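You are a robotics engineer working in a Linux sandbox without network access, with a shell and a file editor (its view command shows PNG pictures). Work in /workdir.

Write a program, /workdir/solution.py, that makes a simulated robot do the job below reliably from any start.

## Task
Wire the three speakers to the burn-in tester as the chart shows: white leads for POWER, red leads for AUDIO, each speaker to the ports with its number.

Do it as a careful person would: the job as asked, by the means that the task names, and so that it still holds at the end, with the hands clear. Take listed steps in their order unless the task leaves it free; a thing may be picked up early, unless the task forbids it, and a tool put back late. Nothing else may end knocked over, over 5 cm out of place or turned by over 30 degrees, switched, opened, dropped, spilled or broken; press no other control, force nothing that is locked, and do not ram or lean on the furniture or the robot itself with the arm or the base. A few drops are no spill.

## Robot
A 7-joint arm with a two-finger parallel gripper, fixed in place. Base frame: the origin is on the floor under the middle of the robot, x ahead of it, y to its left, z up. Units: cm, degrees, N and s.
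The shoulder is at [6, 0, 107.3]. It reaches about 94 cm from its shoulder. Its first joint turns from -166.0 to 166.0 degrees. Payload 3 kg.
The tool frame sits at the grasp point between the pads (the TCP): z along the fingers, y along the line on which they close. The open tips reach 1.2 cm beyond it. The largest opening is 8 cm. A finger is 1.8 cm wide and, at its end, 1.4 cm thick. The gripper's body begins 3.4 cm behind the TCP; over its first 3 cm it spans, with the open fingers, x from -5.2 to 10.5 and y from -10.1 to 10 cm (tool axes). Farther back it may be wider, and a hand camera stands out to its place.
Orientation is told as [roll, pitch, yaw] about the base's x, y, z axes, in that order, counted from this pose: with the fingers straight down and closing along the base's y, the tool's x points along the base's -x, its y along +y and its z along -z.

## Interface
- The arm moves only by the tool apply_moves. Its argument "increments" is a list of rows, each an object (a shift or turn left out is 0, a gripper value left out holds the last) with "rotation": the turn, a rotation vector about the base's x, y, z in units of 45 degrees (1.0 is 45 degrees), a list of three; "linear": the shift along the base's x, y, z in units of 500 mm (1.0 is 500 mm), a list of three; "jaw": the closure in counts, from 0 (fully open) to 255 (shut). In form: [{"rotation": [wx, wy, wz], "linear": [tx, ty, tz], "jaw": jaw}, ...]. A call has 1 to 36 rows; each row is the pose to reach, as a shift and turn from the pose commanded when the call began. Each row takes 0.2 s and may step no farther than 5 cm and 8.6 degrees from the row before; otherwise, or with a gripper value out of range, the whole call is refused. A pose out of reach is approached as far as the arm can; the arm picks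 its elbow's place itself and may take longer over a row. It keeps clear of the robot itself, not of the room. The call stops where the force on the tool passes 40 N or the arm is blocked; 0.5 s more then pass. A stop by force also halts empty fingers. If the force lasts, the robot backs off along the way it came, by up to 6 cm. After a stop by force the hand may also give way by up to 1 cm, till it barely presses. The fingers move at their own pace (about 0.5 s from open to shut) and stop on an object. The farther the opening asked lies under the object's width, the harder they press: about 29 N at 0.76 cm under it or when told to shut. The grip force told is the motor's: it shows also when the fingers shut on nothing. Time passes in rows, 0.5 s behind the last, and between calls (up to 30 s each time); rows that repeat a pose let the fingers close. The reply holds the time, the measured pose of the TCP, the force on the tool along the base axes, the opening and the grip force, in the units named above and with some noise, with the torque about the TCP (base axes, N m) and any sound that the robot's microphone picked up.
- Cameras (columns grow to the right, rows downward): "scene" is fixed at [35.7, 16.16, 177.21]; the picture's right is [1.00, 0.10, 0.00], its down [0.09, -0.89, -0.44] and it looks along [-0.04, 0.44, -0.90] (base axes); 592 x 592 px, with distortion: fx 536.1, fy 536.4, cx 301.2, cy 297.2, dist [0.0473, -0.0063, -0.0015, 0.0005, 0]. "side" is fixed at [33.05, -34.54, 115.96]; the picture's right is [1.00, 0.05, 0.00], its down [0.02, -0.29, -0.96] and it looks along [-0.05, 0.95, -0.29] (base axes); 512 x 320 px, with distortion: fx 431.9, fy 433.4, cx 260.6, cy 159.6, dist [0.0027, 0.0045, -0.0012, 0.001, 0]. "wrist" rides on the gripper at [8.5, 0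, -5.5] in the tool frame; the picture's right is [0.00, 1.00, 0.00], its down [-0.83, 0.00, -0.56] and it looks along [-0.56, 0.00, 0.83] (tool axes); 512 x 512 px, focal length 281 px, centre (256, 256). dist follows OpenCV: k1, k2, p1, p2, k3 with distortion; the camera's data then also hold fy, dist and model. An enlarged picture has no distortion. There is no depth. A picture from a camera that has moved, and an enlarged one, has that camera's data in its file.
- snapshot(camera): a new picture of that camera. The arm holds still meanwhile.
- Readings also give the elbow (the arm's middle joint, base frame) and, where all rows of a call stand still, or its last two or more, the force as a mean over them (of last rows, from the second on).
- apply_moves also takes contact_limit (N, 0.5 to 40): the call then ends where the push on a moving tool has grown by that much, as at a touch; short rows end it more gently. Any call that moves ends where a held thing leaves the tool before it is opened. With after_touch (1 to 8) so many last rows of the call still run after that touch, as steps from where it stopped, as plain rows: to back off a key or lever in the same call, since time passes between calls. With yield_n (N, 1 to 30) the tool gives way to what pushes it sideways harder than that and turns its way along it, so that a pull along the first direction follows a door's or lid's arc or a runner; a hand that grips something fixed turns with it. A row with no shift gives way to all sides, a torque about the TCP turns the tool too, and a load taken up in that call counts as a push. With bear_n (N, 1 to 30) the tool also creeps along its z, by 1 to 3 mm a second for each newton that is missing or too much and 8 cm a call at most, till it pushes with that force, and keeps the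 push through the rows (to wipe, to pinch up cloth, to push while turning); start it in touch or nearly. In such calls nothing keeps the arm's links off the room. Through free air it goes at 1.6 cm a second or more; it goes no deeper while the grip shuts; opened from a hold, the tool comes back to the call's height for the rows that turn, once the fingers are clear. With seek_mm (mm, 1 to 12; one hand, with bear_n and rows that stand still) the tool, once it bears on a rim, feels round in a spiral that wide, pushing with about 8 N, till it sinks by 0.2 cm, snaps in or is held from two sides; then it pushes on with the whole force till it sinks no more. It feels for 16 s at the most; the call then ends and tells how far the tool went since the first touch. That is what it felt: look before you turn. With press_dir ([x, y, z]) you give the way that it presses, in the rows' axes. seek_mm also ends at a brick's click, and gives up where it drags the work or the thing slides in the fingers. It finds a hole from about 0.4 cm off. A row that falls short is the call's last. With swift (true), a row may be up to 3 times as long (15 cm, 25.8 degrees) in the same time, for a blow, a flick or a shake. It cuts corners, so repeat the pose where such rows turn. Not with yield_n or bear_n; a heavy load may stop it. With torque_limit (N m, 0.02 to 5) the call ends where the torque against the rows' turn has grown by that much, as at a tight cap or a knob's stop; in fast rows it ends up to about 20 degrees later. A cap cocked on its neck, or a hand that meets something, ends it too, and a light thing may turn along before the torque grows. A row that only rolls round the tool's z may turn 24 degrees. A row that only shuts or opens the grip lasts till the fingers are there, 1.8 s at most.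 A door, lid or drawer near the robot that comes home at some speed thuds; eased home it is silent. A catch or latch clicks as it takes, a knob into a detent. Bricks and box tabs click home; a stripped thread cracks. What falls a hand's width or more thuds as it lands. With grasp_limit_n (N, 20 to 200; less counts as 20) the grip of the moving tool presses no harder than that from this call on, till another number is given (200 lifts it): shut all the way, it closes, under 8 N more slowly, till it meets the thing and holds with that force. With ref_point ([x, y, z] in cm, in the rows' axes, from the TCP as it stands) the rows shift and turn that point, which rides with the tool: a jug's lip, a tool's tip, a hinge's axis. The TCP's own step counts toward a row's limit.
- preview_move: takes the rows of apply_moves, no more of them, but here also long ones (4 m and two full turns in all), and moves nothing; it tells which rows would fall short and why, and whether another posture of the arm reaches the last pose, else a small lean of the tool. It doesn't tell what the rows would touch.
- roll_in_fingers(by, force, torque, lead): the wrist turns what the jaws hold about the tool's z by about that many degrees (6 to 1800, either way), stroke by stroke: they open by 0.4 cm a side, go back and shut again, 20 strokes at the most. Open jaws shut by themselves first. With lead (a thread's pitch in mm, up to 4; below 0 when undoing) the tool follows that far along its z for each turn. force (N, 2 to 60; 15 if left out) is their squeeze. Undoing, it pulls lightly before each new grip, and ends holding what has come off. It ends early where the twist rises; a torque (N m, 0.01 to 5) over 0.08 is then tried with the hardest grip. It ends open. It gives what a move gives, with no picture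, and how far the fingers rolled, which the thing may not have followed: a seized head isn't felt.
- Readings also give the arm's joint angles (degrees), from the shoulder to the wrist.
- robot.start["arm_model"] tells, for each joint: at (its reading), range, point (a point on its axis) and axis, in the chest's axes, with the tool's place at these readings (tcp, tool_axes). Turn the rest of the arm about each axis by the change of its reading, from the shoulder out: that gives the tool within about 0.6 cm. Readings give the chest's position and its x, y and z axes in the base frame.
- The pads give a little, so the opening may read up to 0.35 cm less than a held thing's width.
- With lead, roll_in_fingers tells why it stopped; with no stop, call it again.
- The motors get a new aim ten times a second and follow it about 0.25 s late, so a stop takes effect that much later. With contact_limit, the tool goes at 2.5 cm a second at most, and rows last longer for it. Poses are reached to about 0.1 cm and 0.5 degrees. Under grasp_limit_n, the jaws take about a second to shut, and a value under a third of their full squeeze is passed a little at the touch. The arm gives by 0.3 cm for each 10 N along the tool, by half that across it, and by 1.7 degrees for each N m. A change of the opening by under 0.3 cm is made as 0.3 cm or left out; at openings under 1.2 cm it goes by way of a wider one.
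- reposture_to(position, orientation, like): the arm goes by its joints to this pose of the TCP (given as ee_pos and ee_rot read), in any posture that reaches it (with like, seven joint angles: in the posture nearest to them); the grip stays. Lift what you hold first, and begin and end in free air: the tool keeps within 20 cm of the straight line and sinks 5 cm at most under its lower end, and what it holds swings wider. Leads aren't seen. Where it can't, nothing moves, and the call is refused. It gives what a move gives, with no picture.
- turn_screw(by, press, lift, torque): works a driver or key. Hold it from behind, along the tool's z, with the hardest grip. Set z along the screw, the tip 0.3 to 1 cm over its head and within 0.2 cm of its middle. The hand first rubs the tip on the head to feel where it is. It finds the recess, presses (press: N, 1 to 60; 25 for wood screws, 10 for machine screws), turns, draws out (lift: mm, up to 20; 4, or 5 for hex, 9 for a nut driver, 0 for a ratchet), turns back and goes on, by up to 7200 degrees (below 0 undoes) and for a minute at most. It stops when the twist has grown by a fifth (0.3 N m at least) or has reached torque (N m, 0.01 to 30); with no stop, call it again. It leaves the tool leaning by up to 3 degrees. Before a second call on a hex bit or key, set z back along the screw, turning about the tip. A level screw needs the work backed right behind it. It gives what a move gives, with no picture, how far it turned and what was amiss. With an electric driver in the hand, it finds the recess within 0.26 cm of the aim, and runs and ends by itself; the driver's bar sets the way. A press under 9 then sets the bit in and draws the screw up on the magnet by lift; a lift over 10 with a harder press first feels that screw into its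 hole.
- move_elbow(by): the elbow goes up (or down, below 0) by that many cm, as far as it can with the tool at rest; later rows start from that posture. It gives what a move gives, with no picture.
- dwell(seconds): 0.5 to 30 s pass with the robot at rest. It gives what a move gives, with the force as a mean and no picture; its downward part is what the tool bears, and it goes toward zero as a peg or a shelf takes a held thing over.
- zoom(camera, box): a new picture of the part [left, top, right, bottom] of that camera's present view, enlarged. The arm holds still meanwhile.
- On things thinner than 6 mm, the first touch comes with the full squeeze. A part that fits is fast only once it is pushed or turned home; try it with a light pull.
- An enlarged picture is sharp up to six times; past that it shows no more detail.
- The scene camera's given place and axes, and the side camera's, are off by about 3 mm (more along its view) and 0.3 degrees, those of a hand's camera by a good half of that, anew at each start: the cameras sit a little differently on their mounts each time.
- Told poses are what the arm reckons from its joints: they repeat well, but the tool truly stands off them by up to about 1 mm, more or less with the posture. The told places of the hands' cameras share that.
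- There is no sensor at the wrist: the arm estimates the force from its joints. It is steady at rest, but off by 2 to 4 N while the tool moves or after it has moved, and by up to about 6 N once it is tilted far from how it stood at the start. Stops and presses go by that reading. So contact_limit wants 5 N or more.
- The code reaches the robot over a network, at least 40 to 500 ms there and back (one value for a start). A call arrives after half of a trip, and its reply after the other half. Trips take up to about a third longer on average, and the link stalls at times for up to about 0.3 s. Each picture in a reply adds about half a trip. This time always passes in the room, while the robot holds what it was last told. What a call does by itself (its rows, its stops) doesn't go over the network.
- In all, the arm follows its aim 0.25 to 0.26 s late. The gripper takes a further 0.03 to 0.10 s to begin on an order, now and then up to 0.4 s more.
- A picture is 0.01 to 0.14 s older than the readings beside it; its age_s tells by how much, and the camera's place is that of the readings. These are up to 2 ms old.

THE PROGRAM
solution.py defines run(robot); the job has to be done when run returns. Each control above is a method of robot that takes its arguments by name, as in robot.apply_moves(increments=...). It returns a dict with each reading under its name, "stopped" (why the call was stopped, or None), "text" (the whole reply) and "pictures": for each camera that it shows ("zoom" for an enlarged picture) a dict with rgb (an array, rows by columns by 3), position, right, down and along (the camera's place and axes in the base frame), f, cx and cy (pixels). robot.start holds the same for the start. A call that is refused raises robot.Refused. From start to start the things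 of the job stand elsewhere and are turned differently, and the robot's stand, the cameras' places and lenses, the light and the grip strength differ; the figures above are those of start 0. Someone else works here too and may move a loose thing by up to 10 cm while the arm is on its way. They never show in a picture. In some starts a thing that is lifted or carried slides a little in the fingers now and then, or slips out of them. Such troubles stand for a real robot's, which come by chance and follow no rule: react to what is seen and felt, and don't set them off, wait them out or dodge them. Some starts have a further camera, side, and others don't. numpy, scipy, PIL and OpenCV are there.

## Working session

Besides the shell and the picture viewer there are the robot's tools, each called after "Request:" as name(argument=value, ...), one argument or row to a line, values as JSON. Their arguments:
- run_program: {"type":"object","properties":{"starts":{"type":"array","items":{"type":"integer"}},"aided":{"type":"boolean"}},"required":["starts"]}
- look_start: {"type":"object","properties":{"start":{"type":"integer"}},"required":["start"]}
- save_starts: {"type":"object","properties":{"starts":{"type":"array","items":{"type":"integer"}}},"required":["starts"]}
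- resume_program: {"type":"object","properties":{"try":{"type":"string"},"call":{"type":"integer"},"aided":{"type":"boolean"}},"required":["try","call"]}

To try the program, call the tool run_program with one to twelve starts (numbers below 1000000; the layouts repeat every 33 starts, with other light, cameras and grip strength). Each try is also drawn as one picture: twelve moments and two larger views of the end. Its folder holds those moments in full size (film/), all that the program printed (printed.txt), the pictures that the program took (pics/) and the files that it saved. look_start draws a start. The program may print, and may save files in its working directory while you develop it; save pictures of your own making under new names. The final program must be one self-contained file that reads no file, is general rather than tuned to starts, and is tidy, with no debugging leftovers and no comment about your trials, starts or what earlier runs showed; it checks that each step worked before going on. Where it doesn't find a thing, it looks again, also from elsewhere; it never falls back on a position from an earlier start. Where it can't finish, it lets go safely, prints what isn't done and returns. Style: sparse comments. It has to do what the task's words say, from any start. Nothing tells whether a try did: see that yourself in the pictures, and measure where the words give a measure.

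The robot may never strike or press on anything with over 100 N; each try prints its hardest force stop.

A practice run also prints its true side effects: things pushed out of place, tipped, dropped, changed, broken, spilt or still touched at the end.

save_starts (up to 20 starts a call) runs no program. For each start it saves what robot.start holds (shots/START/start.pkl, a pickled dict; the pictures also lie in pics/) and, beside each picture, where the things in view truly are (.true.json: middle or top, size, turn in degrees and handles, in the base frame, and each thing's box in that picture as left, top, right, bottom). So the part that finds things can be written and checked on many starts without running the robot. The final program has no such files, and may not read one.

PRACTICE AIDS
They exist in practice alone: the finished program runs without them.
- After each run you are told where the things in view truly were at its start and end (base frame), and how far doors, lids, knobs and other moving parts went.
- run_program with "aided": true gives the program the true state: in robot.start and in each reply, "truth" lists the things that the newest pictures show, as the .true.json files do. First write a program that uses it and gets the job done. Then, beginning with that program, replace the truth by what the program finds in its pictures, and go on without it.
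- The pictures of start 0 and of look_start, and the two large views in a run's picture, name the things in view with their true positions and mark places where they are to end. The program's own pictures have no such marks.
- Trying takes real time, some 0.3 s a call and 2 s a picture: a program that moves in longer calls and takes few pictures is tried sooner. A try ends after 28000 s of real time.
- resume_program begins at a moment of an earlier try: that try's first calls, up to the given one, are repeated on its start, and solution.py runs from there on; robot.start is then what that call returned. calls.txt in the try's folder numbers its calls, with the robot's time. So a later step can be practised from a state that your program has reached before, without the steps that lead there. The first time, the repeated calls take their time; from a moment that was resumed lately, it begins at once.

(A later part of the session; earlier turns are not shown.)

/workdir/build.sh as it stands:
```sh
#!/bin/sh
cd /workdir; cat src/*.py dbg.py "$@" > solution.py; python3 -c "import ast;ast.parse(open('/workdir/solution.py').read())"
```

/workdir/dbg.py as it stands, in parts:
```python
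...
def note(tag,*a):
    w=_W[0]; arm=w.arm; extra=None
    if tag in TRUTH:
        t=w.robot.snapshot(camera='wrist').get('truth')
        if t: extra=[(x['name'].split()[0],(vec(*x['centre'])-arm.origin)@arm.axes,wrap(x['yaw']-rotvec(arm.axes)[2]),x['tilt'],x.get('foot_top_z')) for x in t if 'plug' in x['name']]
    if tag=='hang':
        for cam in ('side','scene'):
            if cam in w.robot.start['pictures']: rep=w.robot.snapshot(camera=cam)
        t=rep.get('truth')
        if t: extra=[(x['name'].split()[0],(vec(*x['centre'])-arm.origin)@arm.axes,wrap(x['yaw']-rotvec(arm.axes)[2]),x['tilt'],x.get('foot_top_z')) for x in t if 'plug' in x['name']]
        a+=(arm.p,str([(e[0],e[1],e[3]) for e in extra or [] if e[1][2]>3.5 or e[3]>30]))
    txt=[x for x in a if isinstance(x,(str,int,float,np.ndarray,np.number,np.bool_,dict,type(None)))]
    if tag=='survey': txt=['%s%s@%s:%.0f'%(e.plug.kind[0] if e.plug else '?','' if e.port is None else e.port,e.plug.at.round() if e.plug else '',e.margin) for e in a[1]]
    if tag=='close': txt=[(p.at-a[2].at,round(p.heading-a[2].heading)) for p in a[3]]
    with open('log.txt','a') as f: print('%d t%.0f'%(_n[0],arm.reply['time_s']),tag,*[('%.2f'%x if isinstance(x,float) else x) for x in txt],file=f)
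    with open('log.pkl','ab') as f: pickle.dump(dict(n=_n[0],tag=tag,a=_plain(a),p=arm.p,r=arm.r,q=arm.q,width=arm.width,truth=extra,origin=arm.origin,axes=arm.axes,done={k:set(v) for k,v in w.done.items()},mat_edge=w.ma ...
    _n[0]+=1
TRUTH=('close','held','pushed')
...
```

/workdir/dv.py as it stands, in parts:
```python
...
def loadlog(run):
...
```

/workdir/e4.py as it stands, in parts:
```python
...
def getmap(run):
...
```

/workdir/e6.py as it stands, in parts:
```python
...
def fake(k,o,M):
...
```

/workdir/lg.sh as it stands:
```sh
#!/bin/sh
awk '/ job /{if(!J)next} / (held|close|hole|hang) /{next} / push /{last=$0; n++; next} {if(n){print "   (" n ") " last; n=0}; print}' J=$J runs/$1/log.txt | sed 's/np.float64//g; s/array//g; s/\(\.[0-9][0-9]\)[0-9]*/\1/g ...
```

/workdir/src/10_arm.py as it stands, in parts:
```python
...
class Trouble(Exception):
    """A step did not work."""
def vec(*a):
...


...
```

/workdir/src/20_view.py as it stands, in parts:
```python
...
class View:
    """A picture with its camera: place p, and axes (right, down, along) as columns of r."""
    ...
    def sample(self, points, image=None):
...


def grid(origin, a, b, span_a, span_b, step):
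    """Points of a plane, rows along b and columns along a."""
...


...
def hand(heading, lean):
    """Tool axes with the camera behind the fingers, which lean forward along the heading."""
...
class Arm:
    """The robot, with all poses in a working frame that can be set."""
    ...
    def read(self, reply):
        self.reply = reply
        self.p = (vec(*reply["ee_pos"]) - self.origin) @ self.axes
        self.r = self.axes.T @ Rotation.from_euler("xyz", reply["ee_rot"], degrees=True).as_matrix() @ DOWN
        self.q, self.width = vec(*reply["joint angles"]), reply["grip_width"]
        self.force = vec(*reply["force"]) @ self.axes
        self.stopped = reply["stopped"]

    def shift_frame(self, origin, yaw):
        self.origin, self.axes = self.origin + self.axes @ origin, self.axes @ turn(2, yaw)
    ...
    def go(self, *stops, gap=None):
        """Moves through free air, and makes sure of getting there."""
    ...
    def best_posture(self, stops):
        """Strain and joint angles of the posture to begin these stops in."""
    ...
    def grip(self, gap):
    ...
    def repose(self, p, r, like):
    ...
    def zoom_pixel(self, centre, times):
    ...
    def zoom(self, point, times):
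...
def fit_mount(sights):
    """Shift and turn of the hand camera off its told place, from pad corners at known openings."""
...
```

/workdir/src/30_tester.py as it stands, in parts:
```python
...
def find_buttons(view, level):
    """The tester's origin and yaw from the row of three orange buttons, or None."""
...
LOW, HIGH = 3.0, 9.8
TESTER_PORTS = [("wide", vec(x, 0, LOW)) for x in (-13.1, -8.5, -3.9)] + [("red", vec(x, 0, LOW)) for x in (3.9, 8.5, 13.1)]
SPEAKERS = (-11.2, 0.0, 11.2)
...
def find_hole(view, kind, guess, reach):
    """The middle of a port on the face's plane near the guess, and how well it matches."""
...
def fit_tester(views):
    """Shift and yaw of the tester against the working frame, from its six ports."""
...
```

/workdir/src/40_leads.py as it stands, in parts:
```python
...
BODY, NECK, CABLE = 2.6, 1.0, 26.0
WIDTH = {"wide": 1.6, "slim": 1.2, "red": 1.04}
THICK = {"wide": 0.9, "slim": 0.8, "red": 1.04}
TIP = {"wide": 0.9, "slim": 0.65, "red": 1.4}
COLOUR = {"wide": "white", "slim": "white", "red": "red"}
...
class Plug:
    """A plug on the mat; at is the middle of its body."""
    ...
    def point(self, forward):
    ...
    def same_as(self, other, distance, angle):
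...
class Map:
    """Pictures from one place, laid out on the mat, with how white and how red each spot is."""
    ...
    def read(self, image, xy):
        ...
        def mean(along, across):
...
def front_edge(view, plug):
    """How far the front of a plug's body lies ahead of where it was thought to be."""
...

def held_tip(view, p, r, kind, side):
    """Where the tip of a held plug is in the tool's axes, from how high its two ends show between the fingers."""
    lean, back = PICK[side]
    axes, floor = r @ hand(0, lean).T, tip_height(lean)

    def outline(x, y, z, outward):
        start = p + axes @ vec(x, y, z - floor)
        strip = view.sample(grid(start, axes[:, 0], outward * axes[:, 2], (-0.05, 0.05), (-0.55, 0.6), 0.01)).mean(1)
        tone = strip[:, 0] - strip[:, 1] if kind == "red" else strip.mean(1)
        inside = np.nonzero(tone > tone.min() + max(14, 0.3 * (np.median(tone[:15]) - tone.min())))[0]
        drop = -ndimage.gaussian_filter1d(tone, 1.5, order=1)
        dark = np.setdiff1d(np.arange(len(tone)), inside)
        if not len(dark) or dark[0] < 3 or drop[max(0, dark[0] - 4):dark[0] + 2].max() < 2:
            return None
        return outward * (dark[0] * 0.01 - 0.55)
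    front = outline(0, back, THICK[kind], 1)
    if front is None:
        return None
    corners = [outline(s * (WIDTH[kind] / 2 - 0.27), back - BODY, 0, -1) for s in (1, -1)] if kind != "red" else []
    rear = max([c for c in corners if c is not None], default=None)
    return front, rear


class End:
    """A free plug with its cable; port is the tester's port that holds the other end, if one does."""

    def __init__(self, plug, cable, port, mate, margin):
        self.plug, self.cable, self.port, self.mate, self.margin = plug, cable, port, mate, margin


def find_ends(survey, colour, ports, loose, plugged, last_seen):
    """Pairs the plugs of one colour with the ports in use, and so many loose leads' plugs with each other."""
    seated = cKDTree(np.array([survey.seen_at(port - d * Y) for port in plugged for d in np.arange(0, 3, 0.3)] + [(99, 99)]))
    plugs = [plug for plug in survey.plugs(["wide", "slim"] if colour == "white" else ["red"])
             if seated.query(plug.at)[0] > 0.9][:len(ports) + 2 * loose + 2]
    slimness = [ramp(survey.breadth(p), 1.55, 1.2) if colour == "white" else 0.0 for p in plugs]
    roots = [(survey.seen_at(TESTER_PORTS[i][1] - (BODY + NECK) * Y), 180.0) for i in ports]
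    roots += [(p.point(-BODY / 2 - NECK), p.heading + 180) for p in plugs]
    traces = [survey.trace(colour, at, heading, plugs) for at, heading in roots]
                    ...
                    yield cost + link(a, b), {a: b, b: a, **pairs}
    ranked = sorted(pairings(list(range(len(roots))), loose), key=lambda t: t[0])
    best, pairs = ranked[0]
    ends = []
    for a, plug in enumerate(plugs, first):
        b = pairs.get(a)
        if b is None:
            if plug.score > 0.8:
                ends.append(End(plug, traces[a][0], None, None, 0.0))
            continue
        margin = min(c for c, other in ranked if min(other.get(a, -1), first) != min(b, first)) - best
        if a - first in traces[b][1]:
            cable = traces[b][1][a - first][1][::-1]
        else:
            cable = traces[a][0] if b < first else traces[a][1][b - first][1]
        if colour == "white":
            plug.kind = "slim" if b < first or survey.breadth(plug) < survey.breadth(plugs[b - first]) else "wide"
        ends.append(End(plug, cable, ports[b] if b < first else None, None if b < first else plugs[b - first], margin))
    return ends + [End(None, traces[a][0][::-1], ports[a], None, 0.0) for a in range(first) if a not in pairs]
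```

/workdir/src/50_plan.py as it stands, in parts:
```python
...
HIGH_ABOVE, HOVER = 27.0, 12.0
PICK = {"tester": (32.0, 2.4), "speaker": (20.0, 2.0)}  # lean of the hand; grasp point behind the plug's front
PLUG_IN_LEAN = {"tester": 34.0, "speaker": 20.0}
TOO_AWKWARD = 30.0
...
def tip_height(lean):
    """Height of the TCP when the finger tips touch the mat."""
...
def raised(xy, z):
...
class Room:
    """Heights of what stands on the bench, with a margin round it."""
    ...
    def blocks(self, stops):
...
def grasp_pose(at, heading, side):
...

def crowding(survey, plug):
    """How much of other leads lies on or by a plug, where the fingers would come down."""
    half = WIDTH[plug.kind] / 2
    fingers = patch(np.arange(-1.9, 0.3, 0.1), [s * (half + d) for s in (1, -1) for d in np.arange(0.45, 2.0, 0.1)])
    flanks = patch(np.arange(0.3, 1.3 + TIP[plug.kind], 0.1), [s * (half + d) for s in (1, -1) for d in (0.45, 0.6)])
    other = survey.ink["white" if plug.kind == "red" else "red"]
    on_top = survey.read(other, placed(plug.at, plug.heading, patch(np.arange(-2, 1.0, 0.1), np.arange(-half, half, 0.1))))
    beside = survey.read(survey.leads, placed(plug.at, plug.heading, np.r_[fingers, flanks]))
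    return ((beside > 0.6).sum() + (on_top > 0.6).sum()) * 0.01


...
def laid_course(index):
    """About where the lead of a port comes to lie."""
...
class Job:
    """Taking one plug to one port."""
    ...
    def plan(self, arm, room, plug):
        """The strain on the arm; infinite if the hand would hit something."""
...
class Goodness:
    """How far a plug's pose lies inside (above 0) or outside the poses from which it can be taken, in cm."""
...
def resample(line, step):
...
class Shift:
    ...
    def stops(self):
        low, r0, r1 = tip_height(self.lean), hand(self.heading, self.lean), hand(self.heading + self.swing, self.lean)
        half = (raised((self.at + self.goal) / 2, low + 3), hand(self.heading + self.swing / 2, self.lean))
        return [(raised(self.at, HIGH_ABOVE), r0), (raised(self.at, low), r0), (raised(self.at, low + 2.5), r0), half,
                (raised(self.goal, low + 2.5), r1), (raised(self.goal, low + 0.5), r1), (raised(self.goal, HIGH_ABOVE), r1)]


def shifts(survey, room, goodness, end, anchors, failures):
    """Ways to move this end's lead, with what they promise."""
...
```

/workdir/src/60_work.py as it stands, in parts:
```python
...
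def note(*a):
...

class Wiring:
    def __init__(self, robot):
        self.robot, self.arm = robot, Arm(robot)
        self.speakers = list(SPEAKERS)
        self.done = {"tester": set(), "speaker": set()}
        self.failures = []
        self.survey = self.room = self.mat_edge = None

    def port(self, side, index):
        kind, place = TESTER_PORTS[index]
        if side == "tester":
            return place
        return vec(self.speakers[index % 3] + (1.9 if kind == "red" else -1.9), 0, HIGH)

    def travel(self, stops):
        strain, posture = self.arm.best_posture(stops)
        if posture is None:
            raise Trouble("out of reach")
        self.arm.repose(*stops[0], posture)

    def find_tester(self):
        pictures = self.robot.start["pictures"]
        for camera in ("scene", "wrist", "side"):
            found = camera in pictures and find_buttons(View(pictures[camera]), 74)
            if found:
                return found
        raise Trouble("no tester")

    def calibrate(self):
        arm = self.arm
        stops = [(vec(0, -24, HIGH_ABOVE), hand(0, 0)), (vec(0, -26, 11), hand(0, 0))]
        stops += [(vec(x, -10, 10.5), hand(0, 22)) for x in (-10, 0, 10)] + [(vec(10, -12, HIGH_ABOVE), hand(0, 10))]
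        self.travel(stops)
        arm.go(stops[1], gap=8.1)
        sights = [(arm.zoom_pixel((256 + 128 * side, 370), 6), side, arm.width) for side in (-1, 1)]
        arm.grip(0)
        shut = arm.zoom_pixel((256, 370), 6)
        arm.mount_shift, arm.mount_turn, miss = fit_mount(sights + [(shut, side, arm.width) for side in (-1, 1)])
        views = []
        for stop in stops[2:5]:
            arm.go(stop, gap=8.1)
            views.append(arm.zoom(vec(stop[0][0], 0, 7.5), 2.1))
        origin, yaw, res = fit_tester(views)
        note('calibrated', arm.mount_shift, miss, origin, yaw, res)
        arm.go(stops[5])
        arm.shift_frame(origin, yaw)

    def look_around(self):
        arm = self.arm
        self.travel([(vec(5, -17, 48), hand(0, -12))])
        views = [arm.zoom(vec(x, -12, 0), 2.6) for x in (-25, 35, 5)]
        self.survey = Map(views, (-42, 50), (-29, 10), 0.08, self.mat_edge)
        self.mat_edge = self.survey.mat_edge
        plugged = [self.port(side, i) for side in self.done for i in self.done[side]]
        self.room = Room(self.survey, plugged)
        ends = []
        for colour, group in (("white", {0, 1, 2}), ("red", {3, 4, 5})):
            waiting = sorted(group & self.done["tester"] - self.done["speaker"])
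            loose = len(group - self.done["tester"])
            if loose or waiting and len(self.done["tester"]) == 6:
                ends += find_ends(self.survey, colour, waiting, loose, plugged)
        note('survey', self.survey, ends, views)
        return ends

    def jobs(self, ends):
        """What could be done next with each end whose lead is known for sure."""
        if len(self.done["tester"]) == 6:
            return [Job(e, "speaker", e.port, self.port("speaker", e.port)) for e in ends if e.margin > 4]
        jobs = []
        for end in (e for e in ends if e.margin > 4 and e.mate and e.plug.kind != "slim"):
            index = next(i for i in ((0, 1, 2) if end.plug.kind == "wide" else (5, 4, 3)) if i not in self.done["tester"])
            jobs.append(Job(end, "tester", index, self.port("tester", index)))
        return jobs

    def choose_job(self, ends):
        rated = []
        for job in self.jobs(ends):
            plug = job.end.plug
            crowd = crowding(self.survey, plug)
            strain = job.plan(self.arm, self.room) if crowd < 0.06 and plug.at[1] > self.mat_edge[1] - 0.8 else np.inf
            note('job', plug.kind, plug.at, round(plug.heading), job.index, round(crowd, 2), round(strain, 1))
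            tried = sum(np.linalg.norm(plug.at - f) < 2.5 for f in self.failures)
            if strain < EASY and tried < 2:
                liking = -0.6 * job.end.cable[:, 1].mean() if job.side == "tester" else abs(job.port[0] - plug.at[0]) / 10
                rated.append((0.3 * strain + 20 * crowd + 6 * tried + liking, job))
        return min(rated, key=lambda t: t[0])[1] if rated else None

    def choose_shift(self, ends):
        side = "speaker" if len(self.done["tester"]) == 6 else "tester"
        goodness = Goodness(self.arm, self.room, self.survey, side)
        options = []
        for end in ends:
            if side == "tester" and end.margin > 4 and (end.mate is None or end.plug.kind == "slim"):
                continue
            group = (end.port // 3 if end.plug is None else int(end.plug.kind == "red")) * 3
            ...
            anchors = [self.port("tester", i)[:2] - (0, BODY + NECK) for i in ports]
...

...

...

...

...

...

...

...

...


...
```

```bash
cd /workdir && cat > ed.py <<'E'
def sub(path,old,new,count=1):
    path='/workdir/src/'+path; s=open(path).read(); assert old in s,(path,old[:60]); open(path,'w').write(s.replace(old,new,count))
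def cut(path,a,b,new):
    path='/workdir/src/'+path; s=open(path).read(); i=s.index(a); j=s.index(b,i) if b else len(s); open(path,'w').write(s[:i]+new+s[j:])
E
python3 - <<'E'
from ed import *
cut('40_leads.py','def held_tip(','class End:','')
sub('50_plan.py','def crowding(','''def held_tip(view, p, r, kind, side):
    """The tip of a held plug in the tool's axes, from how high its two ends show between the fingers."""
    lean, back = PICK[side]
    axes, floor = r @ hand(0, lean).T, tip_height(lean)

    def outline(x, y, z, outward):
        start = p + axes @ vec(x, y, z - floor)
        strip = view.sample(grid(start, axes[:, 0], outward * axes[:, 2], (-0.05, 0.05), (-0.55, 0.6), 0.01)).mean(1)
        tone = strip[:, 0] - strip[:, 1] if kind == "red" else strip.mean(1)
        dark = np.argmax(tone < tone.min() + max(14, 0.3 * (np.median(tone[:15]) - tone.min())))
        if dark >= 3 and ndimage.gaussian_filter1d(tone, 1.5, order=1)[max(0, dark - 4):dark + 2].min() < -2:
            return outward * (dark * 0.01 - 0.55)
    front = outline(0, back, THICK[kind], 1)
    if front is None:
        raise Trouble("the plug has shifted in the fingers")
    corners = [outline(s * (WIDTH[kind] / 2 - 0.27), back - BODY, 0, -1) for s in (1, -1) if kind != "red"]
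    rear = max([c for c in corners if c is not None], default=None)
    note('inhand', kind, front, rear)
    front -= 0.04
    rear = 0.5 * front if rear is None else rear - 0.08
    if kind == "wide" and rear - front > 0.045:  # nose down: the front hides behind the rear
        front = min(front, 0.0)
    rise = front + (front - rear) * TIP[kind] / BODY
    return hand(0, lean).T @ vec(0, back + TIP[kind], THICK[kind] / 2 - floor + rise)


def crowding(''')
cut('60_work.py','class Wiring:',None,'''class Wiring:
    def __init__(self, robot):
        self.robot, self.arm = robot, Arm(robot)
        self.speakers = list(SPEAKERS)
        self.done = {"tester": set(), "speaker": set()}
        self.failures, self.last_seen, self.tidied = [], {}, 0
        self.survey = self.room = self.mat_edge = None

    @property
    def side(self):
        """The speakers' plugs would be in the hand's way, so the tester comes first."""
        return "speaker" if len(self.done["tester"]) == 6 else "tester"

    def port(self, side, index):
        kind, place = TESTER_PORTS[index]
        if side == "tester":
            return place
        return vec(self.speakers[index % 3] + (1.9 if kind == "red" else -1.9), 0, HIGH)

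    def travel(self, stops):
        strain, posture = self.arm.best_posture(stops)
        if posture is None:
            raise Trouble("out of reach")
        self.arm.repose(*stops[0], posture)

    def find_tester(self):
        pictures = self.robot.start["pictures"]
        for camera in ("scene", "wrist", "side"):
            found = camera in pictures and find_buttons(View(pictures[camera]), 74)
            if found:
                return found
        raise Trouble("no tester")

    def calibrate(self):
        arm = self.arm
        stops = [(vec(0, -24, HIGH_ABOVE), hand(0, 0)), (vec(0, -26, 11), hand(0, 0))]
        stops += [(vec(x, -10, 10.5), hand(0, 22)) for x in (-10, 0, 10)] + [(vec(10, -12, HIGH_ABOVE), hand(0, 10))]
        self.travel(stops)
        arm.go(stops[1], gap=8.1)
        sights = [(arm.zoom_pixel((256 + 128 * side, 370), 6), side, arm.width) for side in (-1, 1)]
        arm.grip(0)
        shut = arm.zoom_pixel((256, 370), 6)
        arm.mount_shift, arm.mount_turn, miss = fit_mount(sights + [(shut, side, arm.width) for side in (-1, 1)])
        views = []
        for stop in stops[2:5]:
            arm.go(stop, gap=8.1)
            views.append(arm.zoom(vec(stop[0][0], 0, 7.5), 2.1))
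        origin, yaw, res = fit_tester(views)
        note('calibrated', arm.mount_shift, miss, origin, yaw, res, views)
        arm.go(stops[5])
        arm.shift_frame(origin, yaw)

    def look_around(self):
        arm = self.arm
        self.travel([(vec(5, -17, 48), hand(0, -12))])
        views = [arm.zoom(vec(x, -12, 0), 2.6) for x in (-25, 35, 5)]
        self.survey = Map(views, (-42, 50), (-29, 10), 0.08, self.mat_edge)
        self.mat_edge = self.survey.mat_edge
        plugged = [self.port(side, i) for side in self.done for i in self.done[side]]
        self.room = Room(self.survey, plugged)
        ends = []
        for colour, group in (("white", {0, 1, 2}), ("red", {3, 4, 5})):
            waiting = sorted(group & self.done["tester"] - self.done["speaker"])
            loose = len(group - self.done["tester"])
            if loose or waiting:
                ends += find_ends(self.survey, colour, waiting, loose, plugged, self.last_seen)
        self.last_seen = {e.port: e.plug for e in ends if e.port is not None and e.margin > SURE}
        note('survey', self.survey, ends, views)
        return ends

    def job_for(self, end):
        if self.side == "speaker":
            index = min({0, 1, 2, 3, 4, 5} - self.done["speaker"]) if end.port is None else end.port
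        else:
            index = next(i for i in ((5, 4, 3) if end.colour == "red" else (0, 1, 2)) if i not in self.done["tester"])
        return Job(end, self.side, index, self.port(self.side, index))

    def heads(self, ends):
        """The ends that are to be plugged in at this stage, and those not told apart yet."""
        if self.side == "speaker":
            return ends
        return [e for e in ends if e.port is None and (e.margin <= SURE or e.plug.kind != "slim")
                and any(COLOUR[TESTER_PORTS[i][0]] == e.colour for i in set(range(6)) - self.done["tester"])]

    def choose_job(self, ends):
        """The best job, and the ends of awkward leads that it would bury."""
        heads, rated = self.heads(ends), []
        for end in (e for e in heads if e.margin > SURE):
            job, plug = self.job_for(end), end.plug
            crowd = crowding(self.survey, plug)
            tried = sum(np.linalg.norm(plug.at - f) < 2.5 for f in self.failures)
            free = crowd < 0.25 and tried < 2 and plug.at[1] > self.mat_edge[1] - 0.8
            strain = job.plan(self.arm, self.room, plug) if free else np.inf
            if self.side == "tester":
                course = cKDTree(laid_course(job.index))
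                buried = [e for e in heads if e is not end and e.plug is not end.mate and course.query(e.cable)[0].min() < 1]
                liking = 3 * sum(0.5 if e.colour == "red" else 1 for e in buried) + 4 * covered(self.survey, end)
            else:
                buried, liking = [], abs(self.port("tester", end.port)[0]) / 4
            note('job', plug.kind, plug.at, round(plug.heading), job.index, round(crowd, 2), round(strain, 1), round(liking, 1))
            if strain < TOO_AWKWARD:
                rated.append((0.3 * strain + 40 * crowd + 6 * tried + liking, job, buried))
        if not rated:
            return None, heads
        _, job, buried = min(rated, key=lambda t: t[0])
        easy = [p for _, other, _ in rated for p in (other.end.plug, other.end.mate)]
        return job, [e for e in buried if e.margin > SURE and e.plug not in easy]

    def choose_shift(self, ends):
        goodness, options, best = Goodness(self.arm, self.room, self.survey, self.side), [], None
        for end in ends:
            group = {i for i in self.done["tester"] if COLOUR[TESTER_PORTS[i][0]] == end.colour}
            ports = group if end.plug and end.margin <= SURE else {end.port} - {None}
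            anchors = [self.port("tester", i)[:2] - (0, BODY + NECK) for i in ports]
            options += shifts(self.survey, self.room, goodness, end, anchors, self.failures)
        for shift in sorted(options, key=lambda s: s.cost)[:40]:
            if best and shift.cost > best.cost:
                break
            if self.room.blocks(shift.stops()):
                continue
            strain, shift.posture = self.arm.best_posture(shift.stops())
            if strain < TOO_AWKWARD:
                shift.cost += 0.2 * strain + min(8, 0.15 * self.job_for(shift.end).plan(self.arm, self.room, shift.outcome))
                best = shift if best is None or shift.cost < best.cost else best
        return best

    def touch_down(self, p, r, clear):
        """Lowers the open fingers until they all but touch the mat."""
        arm = self.arm
        arm.go((p + 1.5 * Z, r))
        for _ in range(2):
            arm.line(p - 0.3 * Z, r, step=0.15, rest=0, contact_limit=6)
            if arm.p[2] < p[2] + clear:
                arm.line(raised(p[:2], arm.p[2] + (0.04 if arm.stopped else 0.2)), r)
                return
        raise Trouble("the fingers came down on something")

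    def look_closely(self, seen):
        view = self.arm.zoom(raised(seen.at, 0.4), 2.6)
        close = Map([view], seen.at[0] + vec(-5, 5), seen.at[1] + vec(-5, 5), 0.04, self.mat_edge)
        plugs = [plug for plug in close.plugs([seen.kind]) if plug.same_as(seen, 1.2, 20)]
        note('close', view, close, seen, plugs)
        if not plugs:
            raise Trouble("the plug is no longer where it was seen")
        return Plug(seen.kind, plugs[0].point(front_edge(view, plugs[0]) + 0.05), plugs[0].heading)

    def take(self, job):
        arm, kind = self.arm, job.end.plug.kind
        stops = job.stops(job.end.plug)
        arm.repose(*stops[0], job.posture)
        arm.go((raised(stops[1][0][:2], HOVER), stops[1][1]), gap=WIDTH[kind] + 1.0)
        stops = job.stops(self.look_closely(job.end.plug))
        self.touch_down(*stops[1], 0.25)
        arm.grip(0)
        note('gripped', kind, arm.p, arm.width)
        if not -0.3 < arm.width - WIDTH[kind] < 0.1:
            raise Trouble("the fingers did not close on the plug")
        self.last_seen.pop(job.end.port, None)
        arm.go(*stops[2:])
        if arm.width < WIDTH[kind] - 0.3:
            raise Trouble("the plug slipped out")
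        return stops

    def push(self, touch, limit):
        """Pushes along the port in small steps; tells whether the plug snapped home, is blocked, or is part way in."""
        arm, rest, sent, outcome = self.arm, self.arm.force.copy(), self.arm.p.copy(), "part way"
        for _ in range(30):
            step = 0.15 * Y + (touch - arm.p) * vec(0.5, 0, 0.5) * (arm.p[1] < touch[1])
            sent += step
            arm.line(arm.p + step, arm.r)
            force = (rest - arm.force)[1]
            note('push', arm.p - touch, arm.force - rest, arm.width, "snap" in arm.reply["text"], arm.stopped)
            if "snap" in arm.reply["text"]:
                outcome = "home"
            elif force > 16 and -0.5 < arm.p[1] - touch[1] < 0.24:
                outcome = "blocked"
            if outcome != "part way" or arm.stopped or force > 32 or arm.p[1] > limit:
                break
        if not arm.stopped:
            arm.line(arm.p + (arm.p - sent), arm.r)
        return outcome

    def push_from_behind(self, hole, kind, limit):
        """A stiff plug slides in the fingers, so they take it by the neck and push on its shoulders."""
        arm, r = self.arm, self.arm.r
        arm.grip(WIDTH[kind] + 0.5)
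        behind = hole - (BODY + 0.6 * TIP[kind]) * Y - r @ vec(-0.9, 0, 1.2) - 0.25 * Z
        arm.go((vec(hole[0], behind[1], arm.p[2]), r), (behind, r))
        arm.grip(0)
        note('regrip', arm.zoom_pixel((256, 352), 4), arm.width)
        return self.push(behind - 9 * Y, limit) if arm.width > 0.1 else "lost"

    def plug_in(self, job):
        arm, kind = self.arm, job.end.plug.kind
        r, limit = hand(0, PLUG_IN_LEAN[job.side]), -2.1 if job.side == "tester" else -1.6
        view = arm.zoom_pixel((256, 352), 6)
        note('held', view, kind, job.side)
        tip = held_tip(view, arm.p, arm.r, kind, job.side)
        arm.go((job.port + vec(0, -5.5, -0.3), r))
        view = arm.zoom(job.port, 5)
        hole, score = find_hole(view, kind, job.port, 0.3)
        note('hole', view, hole - job.port, score)
        if score < 0.7:
            hole = job.port
        for aside, up in ((0, 0), (0, 0.17), (0, -0.17), (0.17, 0), (-0.17, 0), (0, 0.34), (0, -0.34)):
            touch = hole - r @ tip + vec(aside, 0, up)
            arm.go((vec(arm.p[0], min(arm.p[1], touch[1] - 0.6), arm.p[2]), r), (touch - 0.6 * Y, r))
            arm.line(touch - 0.15 * Y, r)
            outcome = self.push(touch, limit)
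            if outcome != "blocked":
                break
            note('retry')
        if outcome == "part way":
            outcome = self.push_from_behind(hole, kind, limit)
        note('pushed', kind, job.side, job.index, outcome)
        if outcome != "home":
            arm.go((arm.p - 3.5 * Y, r))
            raise Trouble("the plug did not snap in")
        arm.grip(WIDTH[kind] + 0.8)
        self.done[job.side].add(job.index)
        arm.go((arm.p + vec(0, -0.6, 2), r), (vec(arm.p[0], -6, arm.p[2] + 8), r), (vec(arm.p[0], -10, HIGH_ABOVE), r))

    def put_back(self, job, stops):
        """Carries a plug that did not go in to a free spot on the mat."""
        arm = self.arm
        if job.side == "speaker":
            arm.go(*stops[:1:-1])
            return
        spots = [Plug("wide", vec(x, y), 0) for x in np.arange(-6.0, 7, 2) for y in (-11, -13, -15, -9)]
        spot = min(spots, key=lambda s: 9 * crowding(self.survey, s) + abs(s.at[0] - job.port[0]) / 20 + abs(s.at[1] + 11) / 10)
        p, r = grasp_pose(spot.at, 0.0, "tester")
        arm.go((vec(arm.p[0], -9, 10), r), (p + 5 * Z, r))

    def do_job(self, job):
        stops = self.take(job)
        try:
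            self.plug_in(job)
        except Trouble:
            if self.arm.holding and job.index not in self.done[job.side]:
                self.put_back(job, stops)
            raise

    def do_shift(self, shift):
        arm, stops = self.arm, shift.stops()
        note('shift', dict(vars(shift), end=None, outcome=vars(shift.outcome)))
        arm.repose(*stops[0], shift.posture)
        arm.go((stops[1][0] + 4 * Z, stops[1][1]), gap=shift.gap)
        self.touch_down(*stops[1], 0.6)
        arm.grip(0)
        note('gripped', 'cable', arm.p, arm.width)
        if not arm.holding:
            raise Trouble("the fingers missed the lead")
        arm.go(*stops[2:-2])
        self.let_go()

    def let_go(self):
        """Lays down what the fingers hold, and rises clear."""
        arm = self.arm
        lean = np.degrees(np.arccos(min(1, -arm.r[2, 2])))
        if arm.holding and arm.p[2] > tip_height(lean) + 0.6:
            if arm.p[1] > -11 and arm.p[2] > 7:
                arm.line(vec(arm.p[0], -12, arm.p[2]))
            arm.line(raised(arm.p[:2], min(arm.p[2], 6)), contact_limit=15 if arm.p[2] < 9 else 40, rest=0)
            arm.line(raised(arm.p[:2], tip_height(lean) + 0.25), contact_limit=8, rest=0, step=0.4)
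        arm.grip(max(arm.width, 1.0) + 0.8)
        arm.line(raised(arm.p[:2], max(arm.p[2], HIGH_ABOVE)))

    def step(self):
        """Looks, and then plugs one end in or moves a lead to where it can be taken; False if there is no way on."""
        job, awkward = self.choose_job(self.look_around())
        shift = self.choose_shift(awkward) if awkward and (job is None or self.tidied < 2) else None
        if shift and (job is None or shift.cost < 8):
            self.tidied += 1
            self.failures.append(shift.at)
            self.do_shift(shift)
        elif job:
            self.failures.append(job.end.plug.at)
            self.do_job(job)
            self.failures, self.tidied = [], 0
        return bool(job or shift)

    def work(self):
        self.arm.shift_frame(*self.find_tester())
        self.calibrate()
        for _ in range(ROUNDS):
            try:
                if len(self.done["speaker"]) == 6:
                    break
                if not self.step():
                    note('stuck')
                    break
            except Trouble as trouble:
                note('trouble', str(trouble), self.arm.stopped)
                self.let_go()
        self.look_around()
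        print(sum(map(len, self.done.values())), "of 12")


ROUNDS = 30
SURE = 4.0


def run(robot):
    Wiring(robot).work()
''')
sub('20_view.py','''        self.stopped = reply["stopped"]
''','''        self.stopped = reply["stopped"]
        self.holding = reply["grasp_force"] > 5 and self.width > 0.08
''')
cut('40_leads.py','class End:','def find_ends','''class End:
    """A free plug with its cable; the other end is in this port of the tester, or is the mate lying on the mat."""

    def __init__(self, colour, plug, cable, port=None, mate=None, margin=0.0):
        self.colour, self.plug, self.cable, self.port, self.mate, self.margin = colour, plug, cable, port, mate, margin


def covered(survey, end):
    """How often leads of the other colour lie across this one."""
    other = survey.ink["white" if end.colour == "red" else "red"]
    line = resample(np.r_[[end.plug.at], end.cable, [end.mate.at]], 0.08)
    return ndimage.label((survey.read(other, line) > 0.5) & (survey.read(survey.ink[end.colour], line) < 0.3))[1]


''')
sub('40_leads.py','End(plug, traces[a][0], None, None, 0.0)','End(colour, plug, traces[a][0])')
sub('40_leads.py','End(plug, cable, ports[b]','End(colour, plug, cable, ports[b]')
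sub('40_leads.py','End(None, traces[a][0][::-1], ports[a], None, 0.0)','End(colour, None, traces[a][0][::-1], ports[a])')
sub('50_plan.py','''        return [(raised(self.at, HIGH_ABOVE), r0), (raised(self.at, low), r0), (raised(self.at, low + 2.5), r0), half,
                (raised(self.goal, low + 2.5), r1), (raised(self.goal, low + 0.5), r1), (raised(self.goal, HIGH_ABOVE), r1)]''','''        return [(raised(self.at, HIGH_ABOVE), r0), (raised(self.at, low), r0), (raised(self.at, low + 2.5), r0), half,
                (raised(self.goal, low + 2.5), r1), (raised(self.goal, low), r1), (raised(self.goal, HIGH_ABOVE), r1)]''')
s=open('dbg.py').read()
i=s.index("    if tag=='hang'"); j=s.index("    txt=[x for")
s=s[:i]+s[j:]
s=s.replace("if tag in TRUTH:","if tag in TRUTH and 'truth' in w.robot.start:")
open('dbg.py','w').write(s)
E
./build.sh; sed -i "s/ (held|close|hole|hang) / (held|close|hole|hang|inhand) /" lg.sh
cat > e7.py <<'E'
from e6 import *
for run in sorted(glob.glob('runs/011_*'))[::2]:
    m,truth=getmap(run); o,M,log=loadlog(run); w=fake(int(run[14:]),o,M); w.survey=m; w.mat_edge=m.mat_edge; w.room=Room(m,[])
    ends=find_ends(m,'white',[],3,[],{})+find_ends(m,'red',[],3,[],{}); t=time.time()
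    j,aw=w.choose_job(ends); t1=time.time(); s=w.choose_shift(aw) if aw else None
    print(run[9:],j.end.plug.kind,j.end.plug.at,len(aw),s and (round(s.cost,1),s.at,s.goal,s.outcome.at,round(s.outcome.heading)),'%.1f %.1f'%(t1-t,time.time()-t1))
E
python3 e7.py
```

```text
start0 red [ -0.33 -15.84] 2 (np.float64(2.0), array([22.53, -6.9 ]), array([ 30.89, -16.85]), array([ 30.89, -16.85]), -98) 0.3 2.4
start10 wide [-31.7  -23.64] 1 (np.float64(1.0), array([-22.42,  -8.33]), array([-29.35, -12.33]), array([-29.35, -12.33]), 94) 0.4 2.0
start17 wide [-33.69 -21.24] 1 (np.float64(1.9), array([-24.76,  -6.34]), array([-29.91, -12.46]), array([-29.91, -12.46]), 83) 0.2 3.4
start21 red [  3.24 -18.64] 2 (np.float64(3.9), array([ 6.77, -9.45]), array([  6.77, -17.45]), array([ -3.57, -17.8 ]), 43) 0.4 1.5
start3 red [ -7.   -15.09] 0 None 0.4 0.0
start6 wide [-33.07  -6.43] 0 None 0.4 0.0
```

```bash
cd /workdir && ./build.sh && ls runs | tail -2
```

```text
014_start6
014_start7
```

Request:
run_program(
  starts=[0,6,7,14,10,21,31,20],
)

```text
start 0: the program ran to its end; ended at 826 s after 648 calls; force stops 0; side effects: none; picture: runs/015_start0/film.png
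truly, at the start (base frame, cm): white power lead middle [31.3, 61.5, 74.2]; wide white plug middle [19.3, 70.8, 74.4], turned 53.0 degrees; slim white plug middle [43.2, 52.3, 74.4], turned -128.0 degrees; red audio lead middle [40.1, 48.9, 74.6]; red plug middle [38.4, 64.1, 74.6], turned -169.0 degrees; red plug middle [43.1, 33.7, 74.5], turned 12.0 degrees; white power lead middle [18.5, 58.0, 74.2]; wide white plug middle [9.8, 70.4, 74.4], turned 35.0 degrees; slim white plug middle [27.1, 45.7, 74.4], turned -145.0 degrees; red audio lead middle [44.5, 53.6, 74.2]; red plug middle [35.0, 65.8, 74.5], turned 38.0 degrees; red plug middle [53.9, 41.5, 74.5], turned -142.0 degrees; white power lead middle [29.4, 69.0, 74.2]; wide white plug middle [19.6, 80.5, 74.4], turned 40.0 degrees; slim white plug middle [39.0, 57.5, 74.4], turned -140.0 degrees; red audio lead middle [43.8, 43.2, 74.4]
truly, at the end (base frame, cm): white power lead middle [33.4, 59.0, 79.2]; wide white plug middle [35.8, 67.6, 77.0], turned -44.0 degrees; slim white plug middle [40.4, 62.9, 83.8], turned -45.0 degrees; red audio lead middle [34.4, 59.7, 78.6]; red plug middle [44.7, 59.0, 77.0], turned 129.0 degrees; red plug middle [35.3, 68.3, 83.8], turned -49.0 degrees; white power lead middle [26.8, 65.1, 79.2]; wide white plug middle [32.5, 70.8, 77.0], turned -44.0 degrees; slim white plug middle [32.4, 70.8, 83.8], turned -45.0 degrees; red audio lead middle [38.8, 53.8, 79.7]; red plug middle [43.3, 60.4, 83.8], turned -45.0 degrees; red plug middle [48.0, 55.8, 77.0], turned -45.0 degrees; white power lead middle [40.4, 53.9, 78.6]; wide white plug middle [39.0, 64.3, 76.9], turned -44.0 degrees; slim white plug middle [48.3, 54.9, 83.8], turned -43.0 degrees; red audio lead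 middle [44.7, 47.3, 80.1]
12 of 12

start 6: the program ran to its end; ended at 562 s after 412 calls; force stops 0; side effects: none; picture: runs/015_start6/film.png
truly, at the start (base frame, cm): white power lead middle [41.6, 23.3, 74.2]; wide white plug middle [41.6, 38.4, 74.4], turned 0.0 degrees; slim white plug middle [41.7, 8.2, 74.4], turned -180.0 degrees; red audio lead middle [49.0, -19.1, 74.2]; red plug middle [46.1, -3.9, 74.5], turned 11.0 degrees; red plug middle [51.8, -34.2, 74.5], turned -169.0 degrees; white power lead middle [55.4, 18.2, 74.4]; wide white plug middle [46.0, 29.8, 74.5], turned 47.0 degrees; slim white plug middle [62.0, 4.8, 74.4], turned -160.0 degrees; red audio lead middle [58.5, -4.4, 74.4]; red plug middle [62.7, 10.2, 74.6], turned -26.0 degrees; red plug middle [57.8, -19.7, 74.5], turned -176.0 degrees; white power lead middle [55.0, 26.9, 74.2]; wide white plug middle [58.0, 41.8, 74.4], turned -11.0 degrees; slim white plug middle [52.4, 12.2, 74.4], turned 171.0 degrees; red audio lead middle [53.1, -11.4, 74.2]
truly, at the end (base frame, cm): white power lead middle [55.4, 12.9, 79.7]; wide white plug middle [63.1, 17.5, 77.0], turned -89.0 degrees; slim white plug middle [63.0, 10.9, 83.8], turned -91.0 degrees; red audio lead middle [55.4, 5.6, 79.7]; red plug middle [63.2, 0.5, 77.0], turned -90.0 degrees; red plug middle [63.3, 7.1, 83.8], turned -91.0 degrees; white power lead middle [56.9, 4.3, 78.8]; wide white plug middle [63.0, 12.8, 76.9], turned -88.0 degrees; slim white plug middle [63.0, -0.3, 83.8], turned -90.0 degrees; red audio lead middle [56.1, 12.9, 78.6]; red plug middle [63.3, 18.3, 83.8], turned -91.0 degrees; red plug middle [63.3, 5.1, 77.0], turned -91.0 degrees; white power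 lead middle [55.0, 22.2, 79.0]; wide white plug middle [63.0, 22.1, 76.9], turned -89.0 degrees; slim white plug middle [63.0, 22.1, 83.8], turned -91.0 degrees; red audio lead middle [54.9, -4.5, 79.7]
12 of 12

start 7: the program ran to its end; ended at 224 s after 157 calls; force stops 0; side effects: none; picture: runs/015_start7/film.png
truly, at the start (base frame, cm): white power lead middle [64.8, 28.3, 74.5]; wide white plug middle [56.3, 39.4, 74.4], turned 56.0 degrees; slim white plug middle [65.5, 14.1, 74.4], turned 170.0 degrees; red audio lead middle [53.4, 5.7, 74.2]; red plug middle [53.2, 21.1, 74.5], turned 1.0 degrees; red plug middle [53.5, -9.7, 74.5], turned -179.0 degrees; white power lead middle [68.8, 41.5, 74.4]; wide white plug middle [66.5, 56.4, 74.4], turned 8.0 degrees; slim white plug middle [70.5, 26.6, 74.4], turned -177.0 degrees; red audio lead middle [59.5, 13.2, 74.2]; red plug middle [59.1, 28.6, 74.5], turned 1.0 degrees; red plug middle [59.7, -2.2, 74.5], turned -179.0 degrees; white power lead middle [68.9, 43.3, 74.2]; wide white plug middle [72.2, 58.1, 74.4], turned -11.0 degrees; slim white plug middle [65.6, 28.6, 74.4], turned 171.0 degrees; red audio lead middle [62.0, 1.7, 74.2]
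truly, at the end (base frame, cm): white power lead middle [61.1, 38.5, 74.9]; wide white plug middle [73.1, 32.5, 76.9], turned -89.0 degrees; slim white plug middle [56.4, 51.3, 74.4], turned -5.0 degrees; red audio lead middle [62.0, 4.1, 75.0]; red plug middle [73.3, 10.9, 77.0], turned -90.0 degrees; red plug middle [61.5, -8.8, 74.5], turned -150.0 degrees; white power lead middle [61.9, 43.4, 74.9]; wide white plug middle [73.1, 37.1, 76.9], turned -90.0 degrees; slim white plug middle [60.4, 56.3, 74.4], turned -23.0 degrees; red audio lead middle [54.7, 2.6, 74.2]; red plug middle [58.1, 17.5, 74.5], turned -10.0 degrees; red plug middle [51.0, -12.3, 74.5], turned 172.0 degrees; white power lead middle [68.8, 43.3, 74.2]; wide white plug middle [72.2, 58.1, 74.4], turned -11.0 degrees; slim white plug middle [65.3, 28.7, 74.4], turned 169.0 degrees; red audio lead middle [54.6, 2.5, 74.5]
3 of 12

start 14: the program ran to its end; ended at 548 s after 422 calls; force stops 0; side effects: none; picture: runs/015_start14/film.png
truly, at the start (base frame, cm): white power lead middle [65.0, 35.8, 74.2]; wide white plug middle [62.7, 50.8, 74.4], turned 9.0 degrees; slim white plug middle [66.9, 20.9, 74.4], turned -173.0 degrees; red audio lead middle [53.2, 6.3, 74.2]; red plug middle [54.1, 21.7, 74.5], turned -3.0 degrees; red plug middle [52.3, -9.0, 74.5], turned 177.0 degrees; white power lead middle [50.9, 33.9, 74.2]; wide white plug middle [50.8, 49.1, 74.4], turned 0.0 degrees; slim white plug middle [50.9, 18.9, 74.4], turned -180.0 degrees; red audio lead middle [58.6, 1.9, 74.2]; red plug middle [58.1, 17.3, 74.5], turned 2.0 degrees; red plug middle [59.1, -13.5, 74.5], turned -178.0 degrees; white power lead middle [65.8, 42.3, 74.2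]; wide white plug middle [62.6, 57.1, 74.4], turned 13.0 degrees; slim white plug middle [68.8, 27.6, 74.4], turned -168.0 degrees; red audio lead middle [60.6, 11.9, 74.2]
truly, at the end (base frame, cm): white power lead middle [64.9, 37.1, 79.4]; wide white plug middle [73.0, 37.1, 77.0], turned -89.0 degrees; slim white plug middle [73.0, 37.2, 83.8], turned -90.0 degrees; red audio lead middle [66.3, 28.2, 78.8]; red plug middle [73.3, 20.1, 77.0], turned -90.0 degrees; red plug middle [73.3, 33.3, 83.8], turned -90.0 degrees; white power lead middle [67.0, 19.6, 79.0]; wide white plug middle [73.1, 27.9, 77.0], turned -90.0 degrees; slim white plug middle [73.0, 14.7, 83.9], turned -90.0 degrees; red audio lead middle [65.5, 20.7, 79.9]; red plug middle [73.4, 15.5, 77.0], turned -90.0 degrees; red plug middle [73.3, 22.1, 83.8], turned -90.0 degrees; white power lead middle [65.3, 28.1, 79.2]; wide white plug middle [73.1, 32.5, 76.9], turned -89.0 degrees; slim white plug middle [73.0, 25.9, 83.8], turned -90.0 degrees; red audio lead middle [64.8, 10.7, 79.6]
12 of 12

start 10: the program ran to its end; ended at 582 s after 449 calls; force stops 0; side effects: none; picture: runs/015_start10/film.png
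truly, at the start (base frame, cm): white power lead middle [50.7, -7.6, 74.2]; wide white plug middle [61.1, 3.3, 74.4], turned -44.0 degrees; slim white plug middle [40.3, -18.5, 74.4], turned 136.0 degrees; red audio lead middle [29.6, -37.5, 74.3]; red plug middle [39.0, -25.4, 74.5], turned -36.0 degrees; red plug middle [18.0, -47.4, 74.5], turned 121.0 degrees; white power lead middle [56.2, -26.0, 74.2]; wide white plug middle [65.4, -14.0, 74.4], turned -37.0 degrees; slim white plug middle [47.0, -37.9, 74.4], turned 143.0 degrees; red audio lead middle [42.0, -37.6, 74.2]; red plug middle [52.1, -26.0, 74.5], turned -41.0 degrees; red plug middle [31.9, -49.3, 74.5], turned 139.0 degrees; white power lead middle [69.0, -22.5, 74.2]; wide white plug middle [82.3, -15.2, 74.4], turned -61.0 degrees; slim white plug middle [56.0, -30.0, 74.4], turned 120.0 degrees; red audio lead middle [33.6, -33.6, 74.4]
truly, at the end (base frame, cm): white power lead middle [51.9, -26.3, 79.3]; wide white plug middle [60.5, -28.7, 77.0], turned -133.0 degrees; slim white plug middle [55.8, -33.3, 83.8], turned -135.0 degrees; red audio lead middle [39.2, -38.5, 80.1]; red plug middle [45.4, -44.1, 77.0], turned -135.0 degrees; red plug middle [45.4, -44.2, 83.8], turned -135.0 degrees; white power lead middle [58.1, -19.8, 79.2]; wide white plug middle [63.8, -25.5, 77.0], turned -135.0 degrees; slim white plug middle [63.7, -25.4, 83.8], turned -135.0 degrees; red audio lead middle [53.5, -26.9, 78.8]; red plug middle [61.2, -28.3, 83.7], turned -134.0 degrees; red plug middle [52.0, -37.7, 77.0], turned -135.0 degrees; white power lead middle [46.9, -33.3, 78.4]; wide white plug middle [57.3, -32.0, 77.0], turned -134.0 degrees; slim white plug middle [47.8, -41.1, 83.8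], turned -134.0 degrees; red audio lead middle [46.8, -31.8, 79.6]
12 of 12

start 21: the program ran to its end; ended at 361 s after 207 calls; force stops 0; side effects: audio lead a on the floor; picture: runs/015_start21/film.png
truly, at the start (base frame, cm): white power lead middle [7.7, 51.2, 74.2]; wide white plug middle [-2.3, 62.6, 74.4], turned 41.0 degrees; slim white plug middle [17.5, 39.8, 74.4], turned -139.0 degrees; red audio lead middle [32.0, 32.9, 74.3]; red plug middle [21.1, 43.7, 74.5], turned 46.0 degrees; red plug middle [42.7, 21.8, 74.5], turned -136.0 degrees; white power lead middle [24.0, 58.3, 74.4]; wide white plug middle [13.6, 69.2, 74.4], turned 50.0 degrees; slim white plug middle [33.3, 46.5, 74.4], turned -142.0 degrees; red audio lead middle [31.9, 46.2, 74.8]; red plug middle [20.9, 37.1, 74.5], turned -33.0 degrees; red plug middle [45.6, 45.2, 74.5], turned 59.0 degrees; white power lead middle [19.9, 60.3, 74.2]; wide white plug middle [6.7, 67.7, 74.4], turned 60.0 degrees; slim white plug middle [33.0, 52.9, 74.4], turned -120.0 degrees; red audio lead middle [36.5, 46.9, 74.4]
truly, at the end (base frame, cm): white power lead middle [16.2, 54.1, 74.9]; wide white plug middle [28.4, 60.8, 76.9], turned -44.0 degrees; slim white plug middle [2.4, 55.8, 74.4], turned 58.0 degrees; red audio lead middle [37.3, 36.3, 74.7]; red plug middle [40.6, 49.0, 77.0], turned -45.0 degrees; red plug middle [45.4, 25.7, 74.5], turned -116.0 degrees; white power lead middle [9.3, 64.1, 75.1]; wide white plug middle [21.9, 67.3, 77.0], turned -45.0 degrees; slim white plug middle [-2.1, 71.6, 74.4], turned 35.0 degrees; red audio lead middle [27.9, 13.2, 2.5]; red plug middle [31.9, 26.8, 0.5], turned -1.0 degrees; red plug middle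 [16.3, 6.4, 5.1], turned 92.0 degrees; white power lead middle [12.5, 59.9, 74.8]; wide white plug middle [25.2, 64.1, 76.9], turned -45.0 degrees; slim white plug middle [-0.3, 65.4, 74.4], turned 44.0 degrees; red audio lead middle [32.5, 39.2, 75.0]
5 of 12

start 31: the program ran to its end; ended at 734 s after 498 calls; force stops 0; side effects: none; picture: runs/015_start31/film.png
truly, at the start (base frame, cm): white power lead middle [40.8, 48.5, 74.2]; wide white plug middle [40.5, 63.6, 74.4], turned 1.0 degrees; slim white plug middle [41.1, 33.5, 74.4], turned -179.0 degrees; red audio lead middle [48.3, 1.7, 74.2]; red plug middle [46.0, 17.0, 74.5], turned 8.0 degrees; red plug middle [50.5, -13.5, 74.5], turned -172.0 degrees; white power lead middle [45.8, 47.7, 74.2]; wide white plug middle [45.9, 62.8, 74.4], turned 0.0 degrees; slim white plug middle [45.7, 32.6, 74.4], turned 180.0 degrees; red audio lead middle [53.0, 18.0, 74.2]; red plug middle [55.7, 33.2, 74.5], turned -10.0 degrees; red plug middle [50.4, 2.8, 74.5], turned 170.0 degrees; white power lead middle [60.4, 38.0, 74.2]; wide white plug middle [64.2, 52.6, 74.4], turned -15.0 degrees; slim white plug middle [56.5, 23.5, 74.4], turned 165.0 degrees; red audio lead middle [64.9, 2.8, 74.2]
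truly, at the end (base frame, cm): white power lead middle [56.9, 24.4, 78.8]; wide white plug middle [63.1, 32.9, 76.9], turned -89.0 degrees; slim white plug middle [62.9, 19.7, 83.8], turned -89.0 degrees; red audio lead middle [55.3, 17.2, 80.6]; red plug middle [63.3, 15.9, 77.0], turned -91.0 degrees; red plug middle [63.4, 15.9, 83.8], turned -90.0 degrees; white power lead middle [55.0, 42.1, 79.0]; wide white plug middle [63.1, 42.1, 76.9], turned -89.0 degrees; slim white plug middle [62.9, 42.1, 83.8], turned -90.0 degrees; red audio lead middle [55.4, 25.4, 80.0]; red plug middle [63.4, 20.5, 77.0], turned -90.0 degrees; red plug middle [63.4, 27.1, 83.8], turned -90.0 degrees; white power lead middle [55.6, 33.2, 78.4]; wide white plug middle [63.1, 37.5, 77.0], turned -90.0 degrees; slim white plug middle [63.0, 30.9, 83.8], turned -91.0 degrees; red audio lead middle [56.0, 31.1, 79.7]
12 of 12

start 20: the program ran to its end; ended at 722 s after 508 calls; force stops 0; side effects: none; picture: runs/015_start20/film.png
truly, at the start (base frame, cm): white power lead middle [5.6, 51.6, 74.2]; wide white plug middle [-5.2, 62.2, 74.4], turned 45.0 degrees; slim white plug middle [16.3, 41.0, 74.4], turned -135.0 degrees; red audio lead middle [37.6, 28.8, 74.2]; red plug middle [24.5, 36.9, 74.5], turned 58.0 degrees; red plug middle [50.7, 20.6, 74.5], turned -122.0 degrees; white power lead middle [22.8, 60.7, 74.4]; wide white plug middle [13.8, 72.9, 74.7], turned 38.0 degrees; slim white plug middle [31.6, 48.6, 74.4], turned -144.0 degrees; red audio lead middle [35.1, 53.4, 74.4]; red plug middle [25.0, 65.1, 74.5], turned 41.0 degrees; red plug middle [46.3, 42.9, 74.5], turned -132.0 degrees; white power lead middle [17.4, 67.3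, 74.2]; wide white plug middle [9.9, 80.5, 74.4], turned 30.0 degrees; slim white plug middle [24.9, 54.3, 74.4], turned -148.0 degrees; red audio lead middle [34.6, 41.4, 74.2]
truly, at the end (base frame, cm): white power lead middle [30.0, 50.5, 78.7]; wide white plug middle [28.5, 60.8, 76.9], turned -44.0 degrees; slim white plug middle [37.7, 51.4, 83.8], turned -45.0 degrees; red audio lead middle [28.2, 50.2, 79.9]; red plug middle [37.3, 52.2, 77.0], turned -45.0 degrees; red plug middle [32.7, 56.9, 83.8], turned -45.0 degrees; white power lead middle [16.3, 61.4, 79.4]; wide white plug middle [21.9, 67.2, 76.9], turned -43.0 degrees; slim white plug middle [21.9, 67.2, 83.9], turned -45.0 degrees; red audio lead middle [23.4, 56.3, 78.4]; red plug middle [24.8, 64.8, 83.8], turned -45.0 degrees; red plug middle [34.0, 55.4, 77.0], turned -45.0 degrees; white power lead middle [23.0, 55.3, 79.5]; wide white plug middle [25.2, 64.1, 77.0], turned -44.0 degrees; slim white plug middle [29.8, 59.3, 83.8], turned -46.0 degrees; red audio lead middle [34.8, 42.8, 79.6]
12 of 12
```

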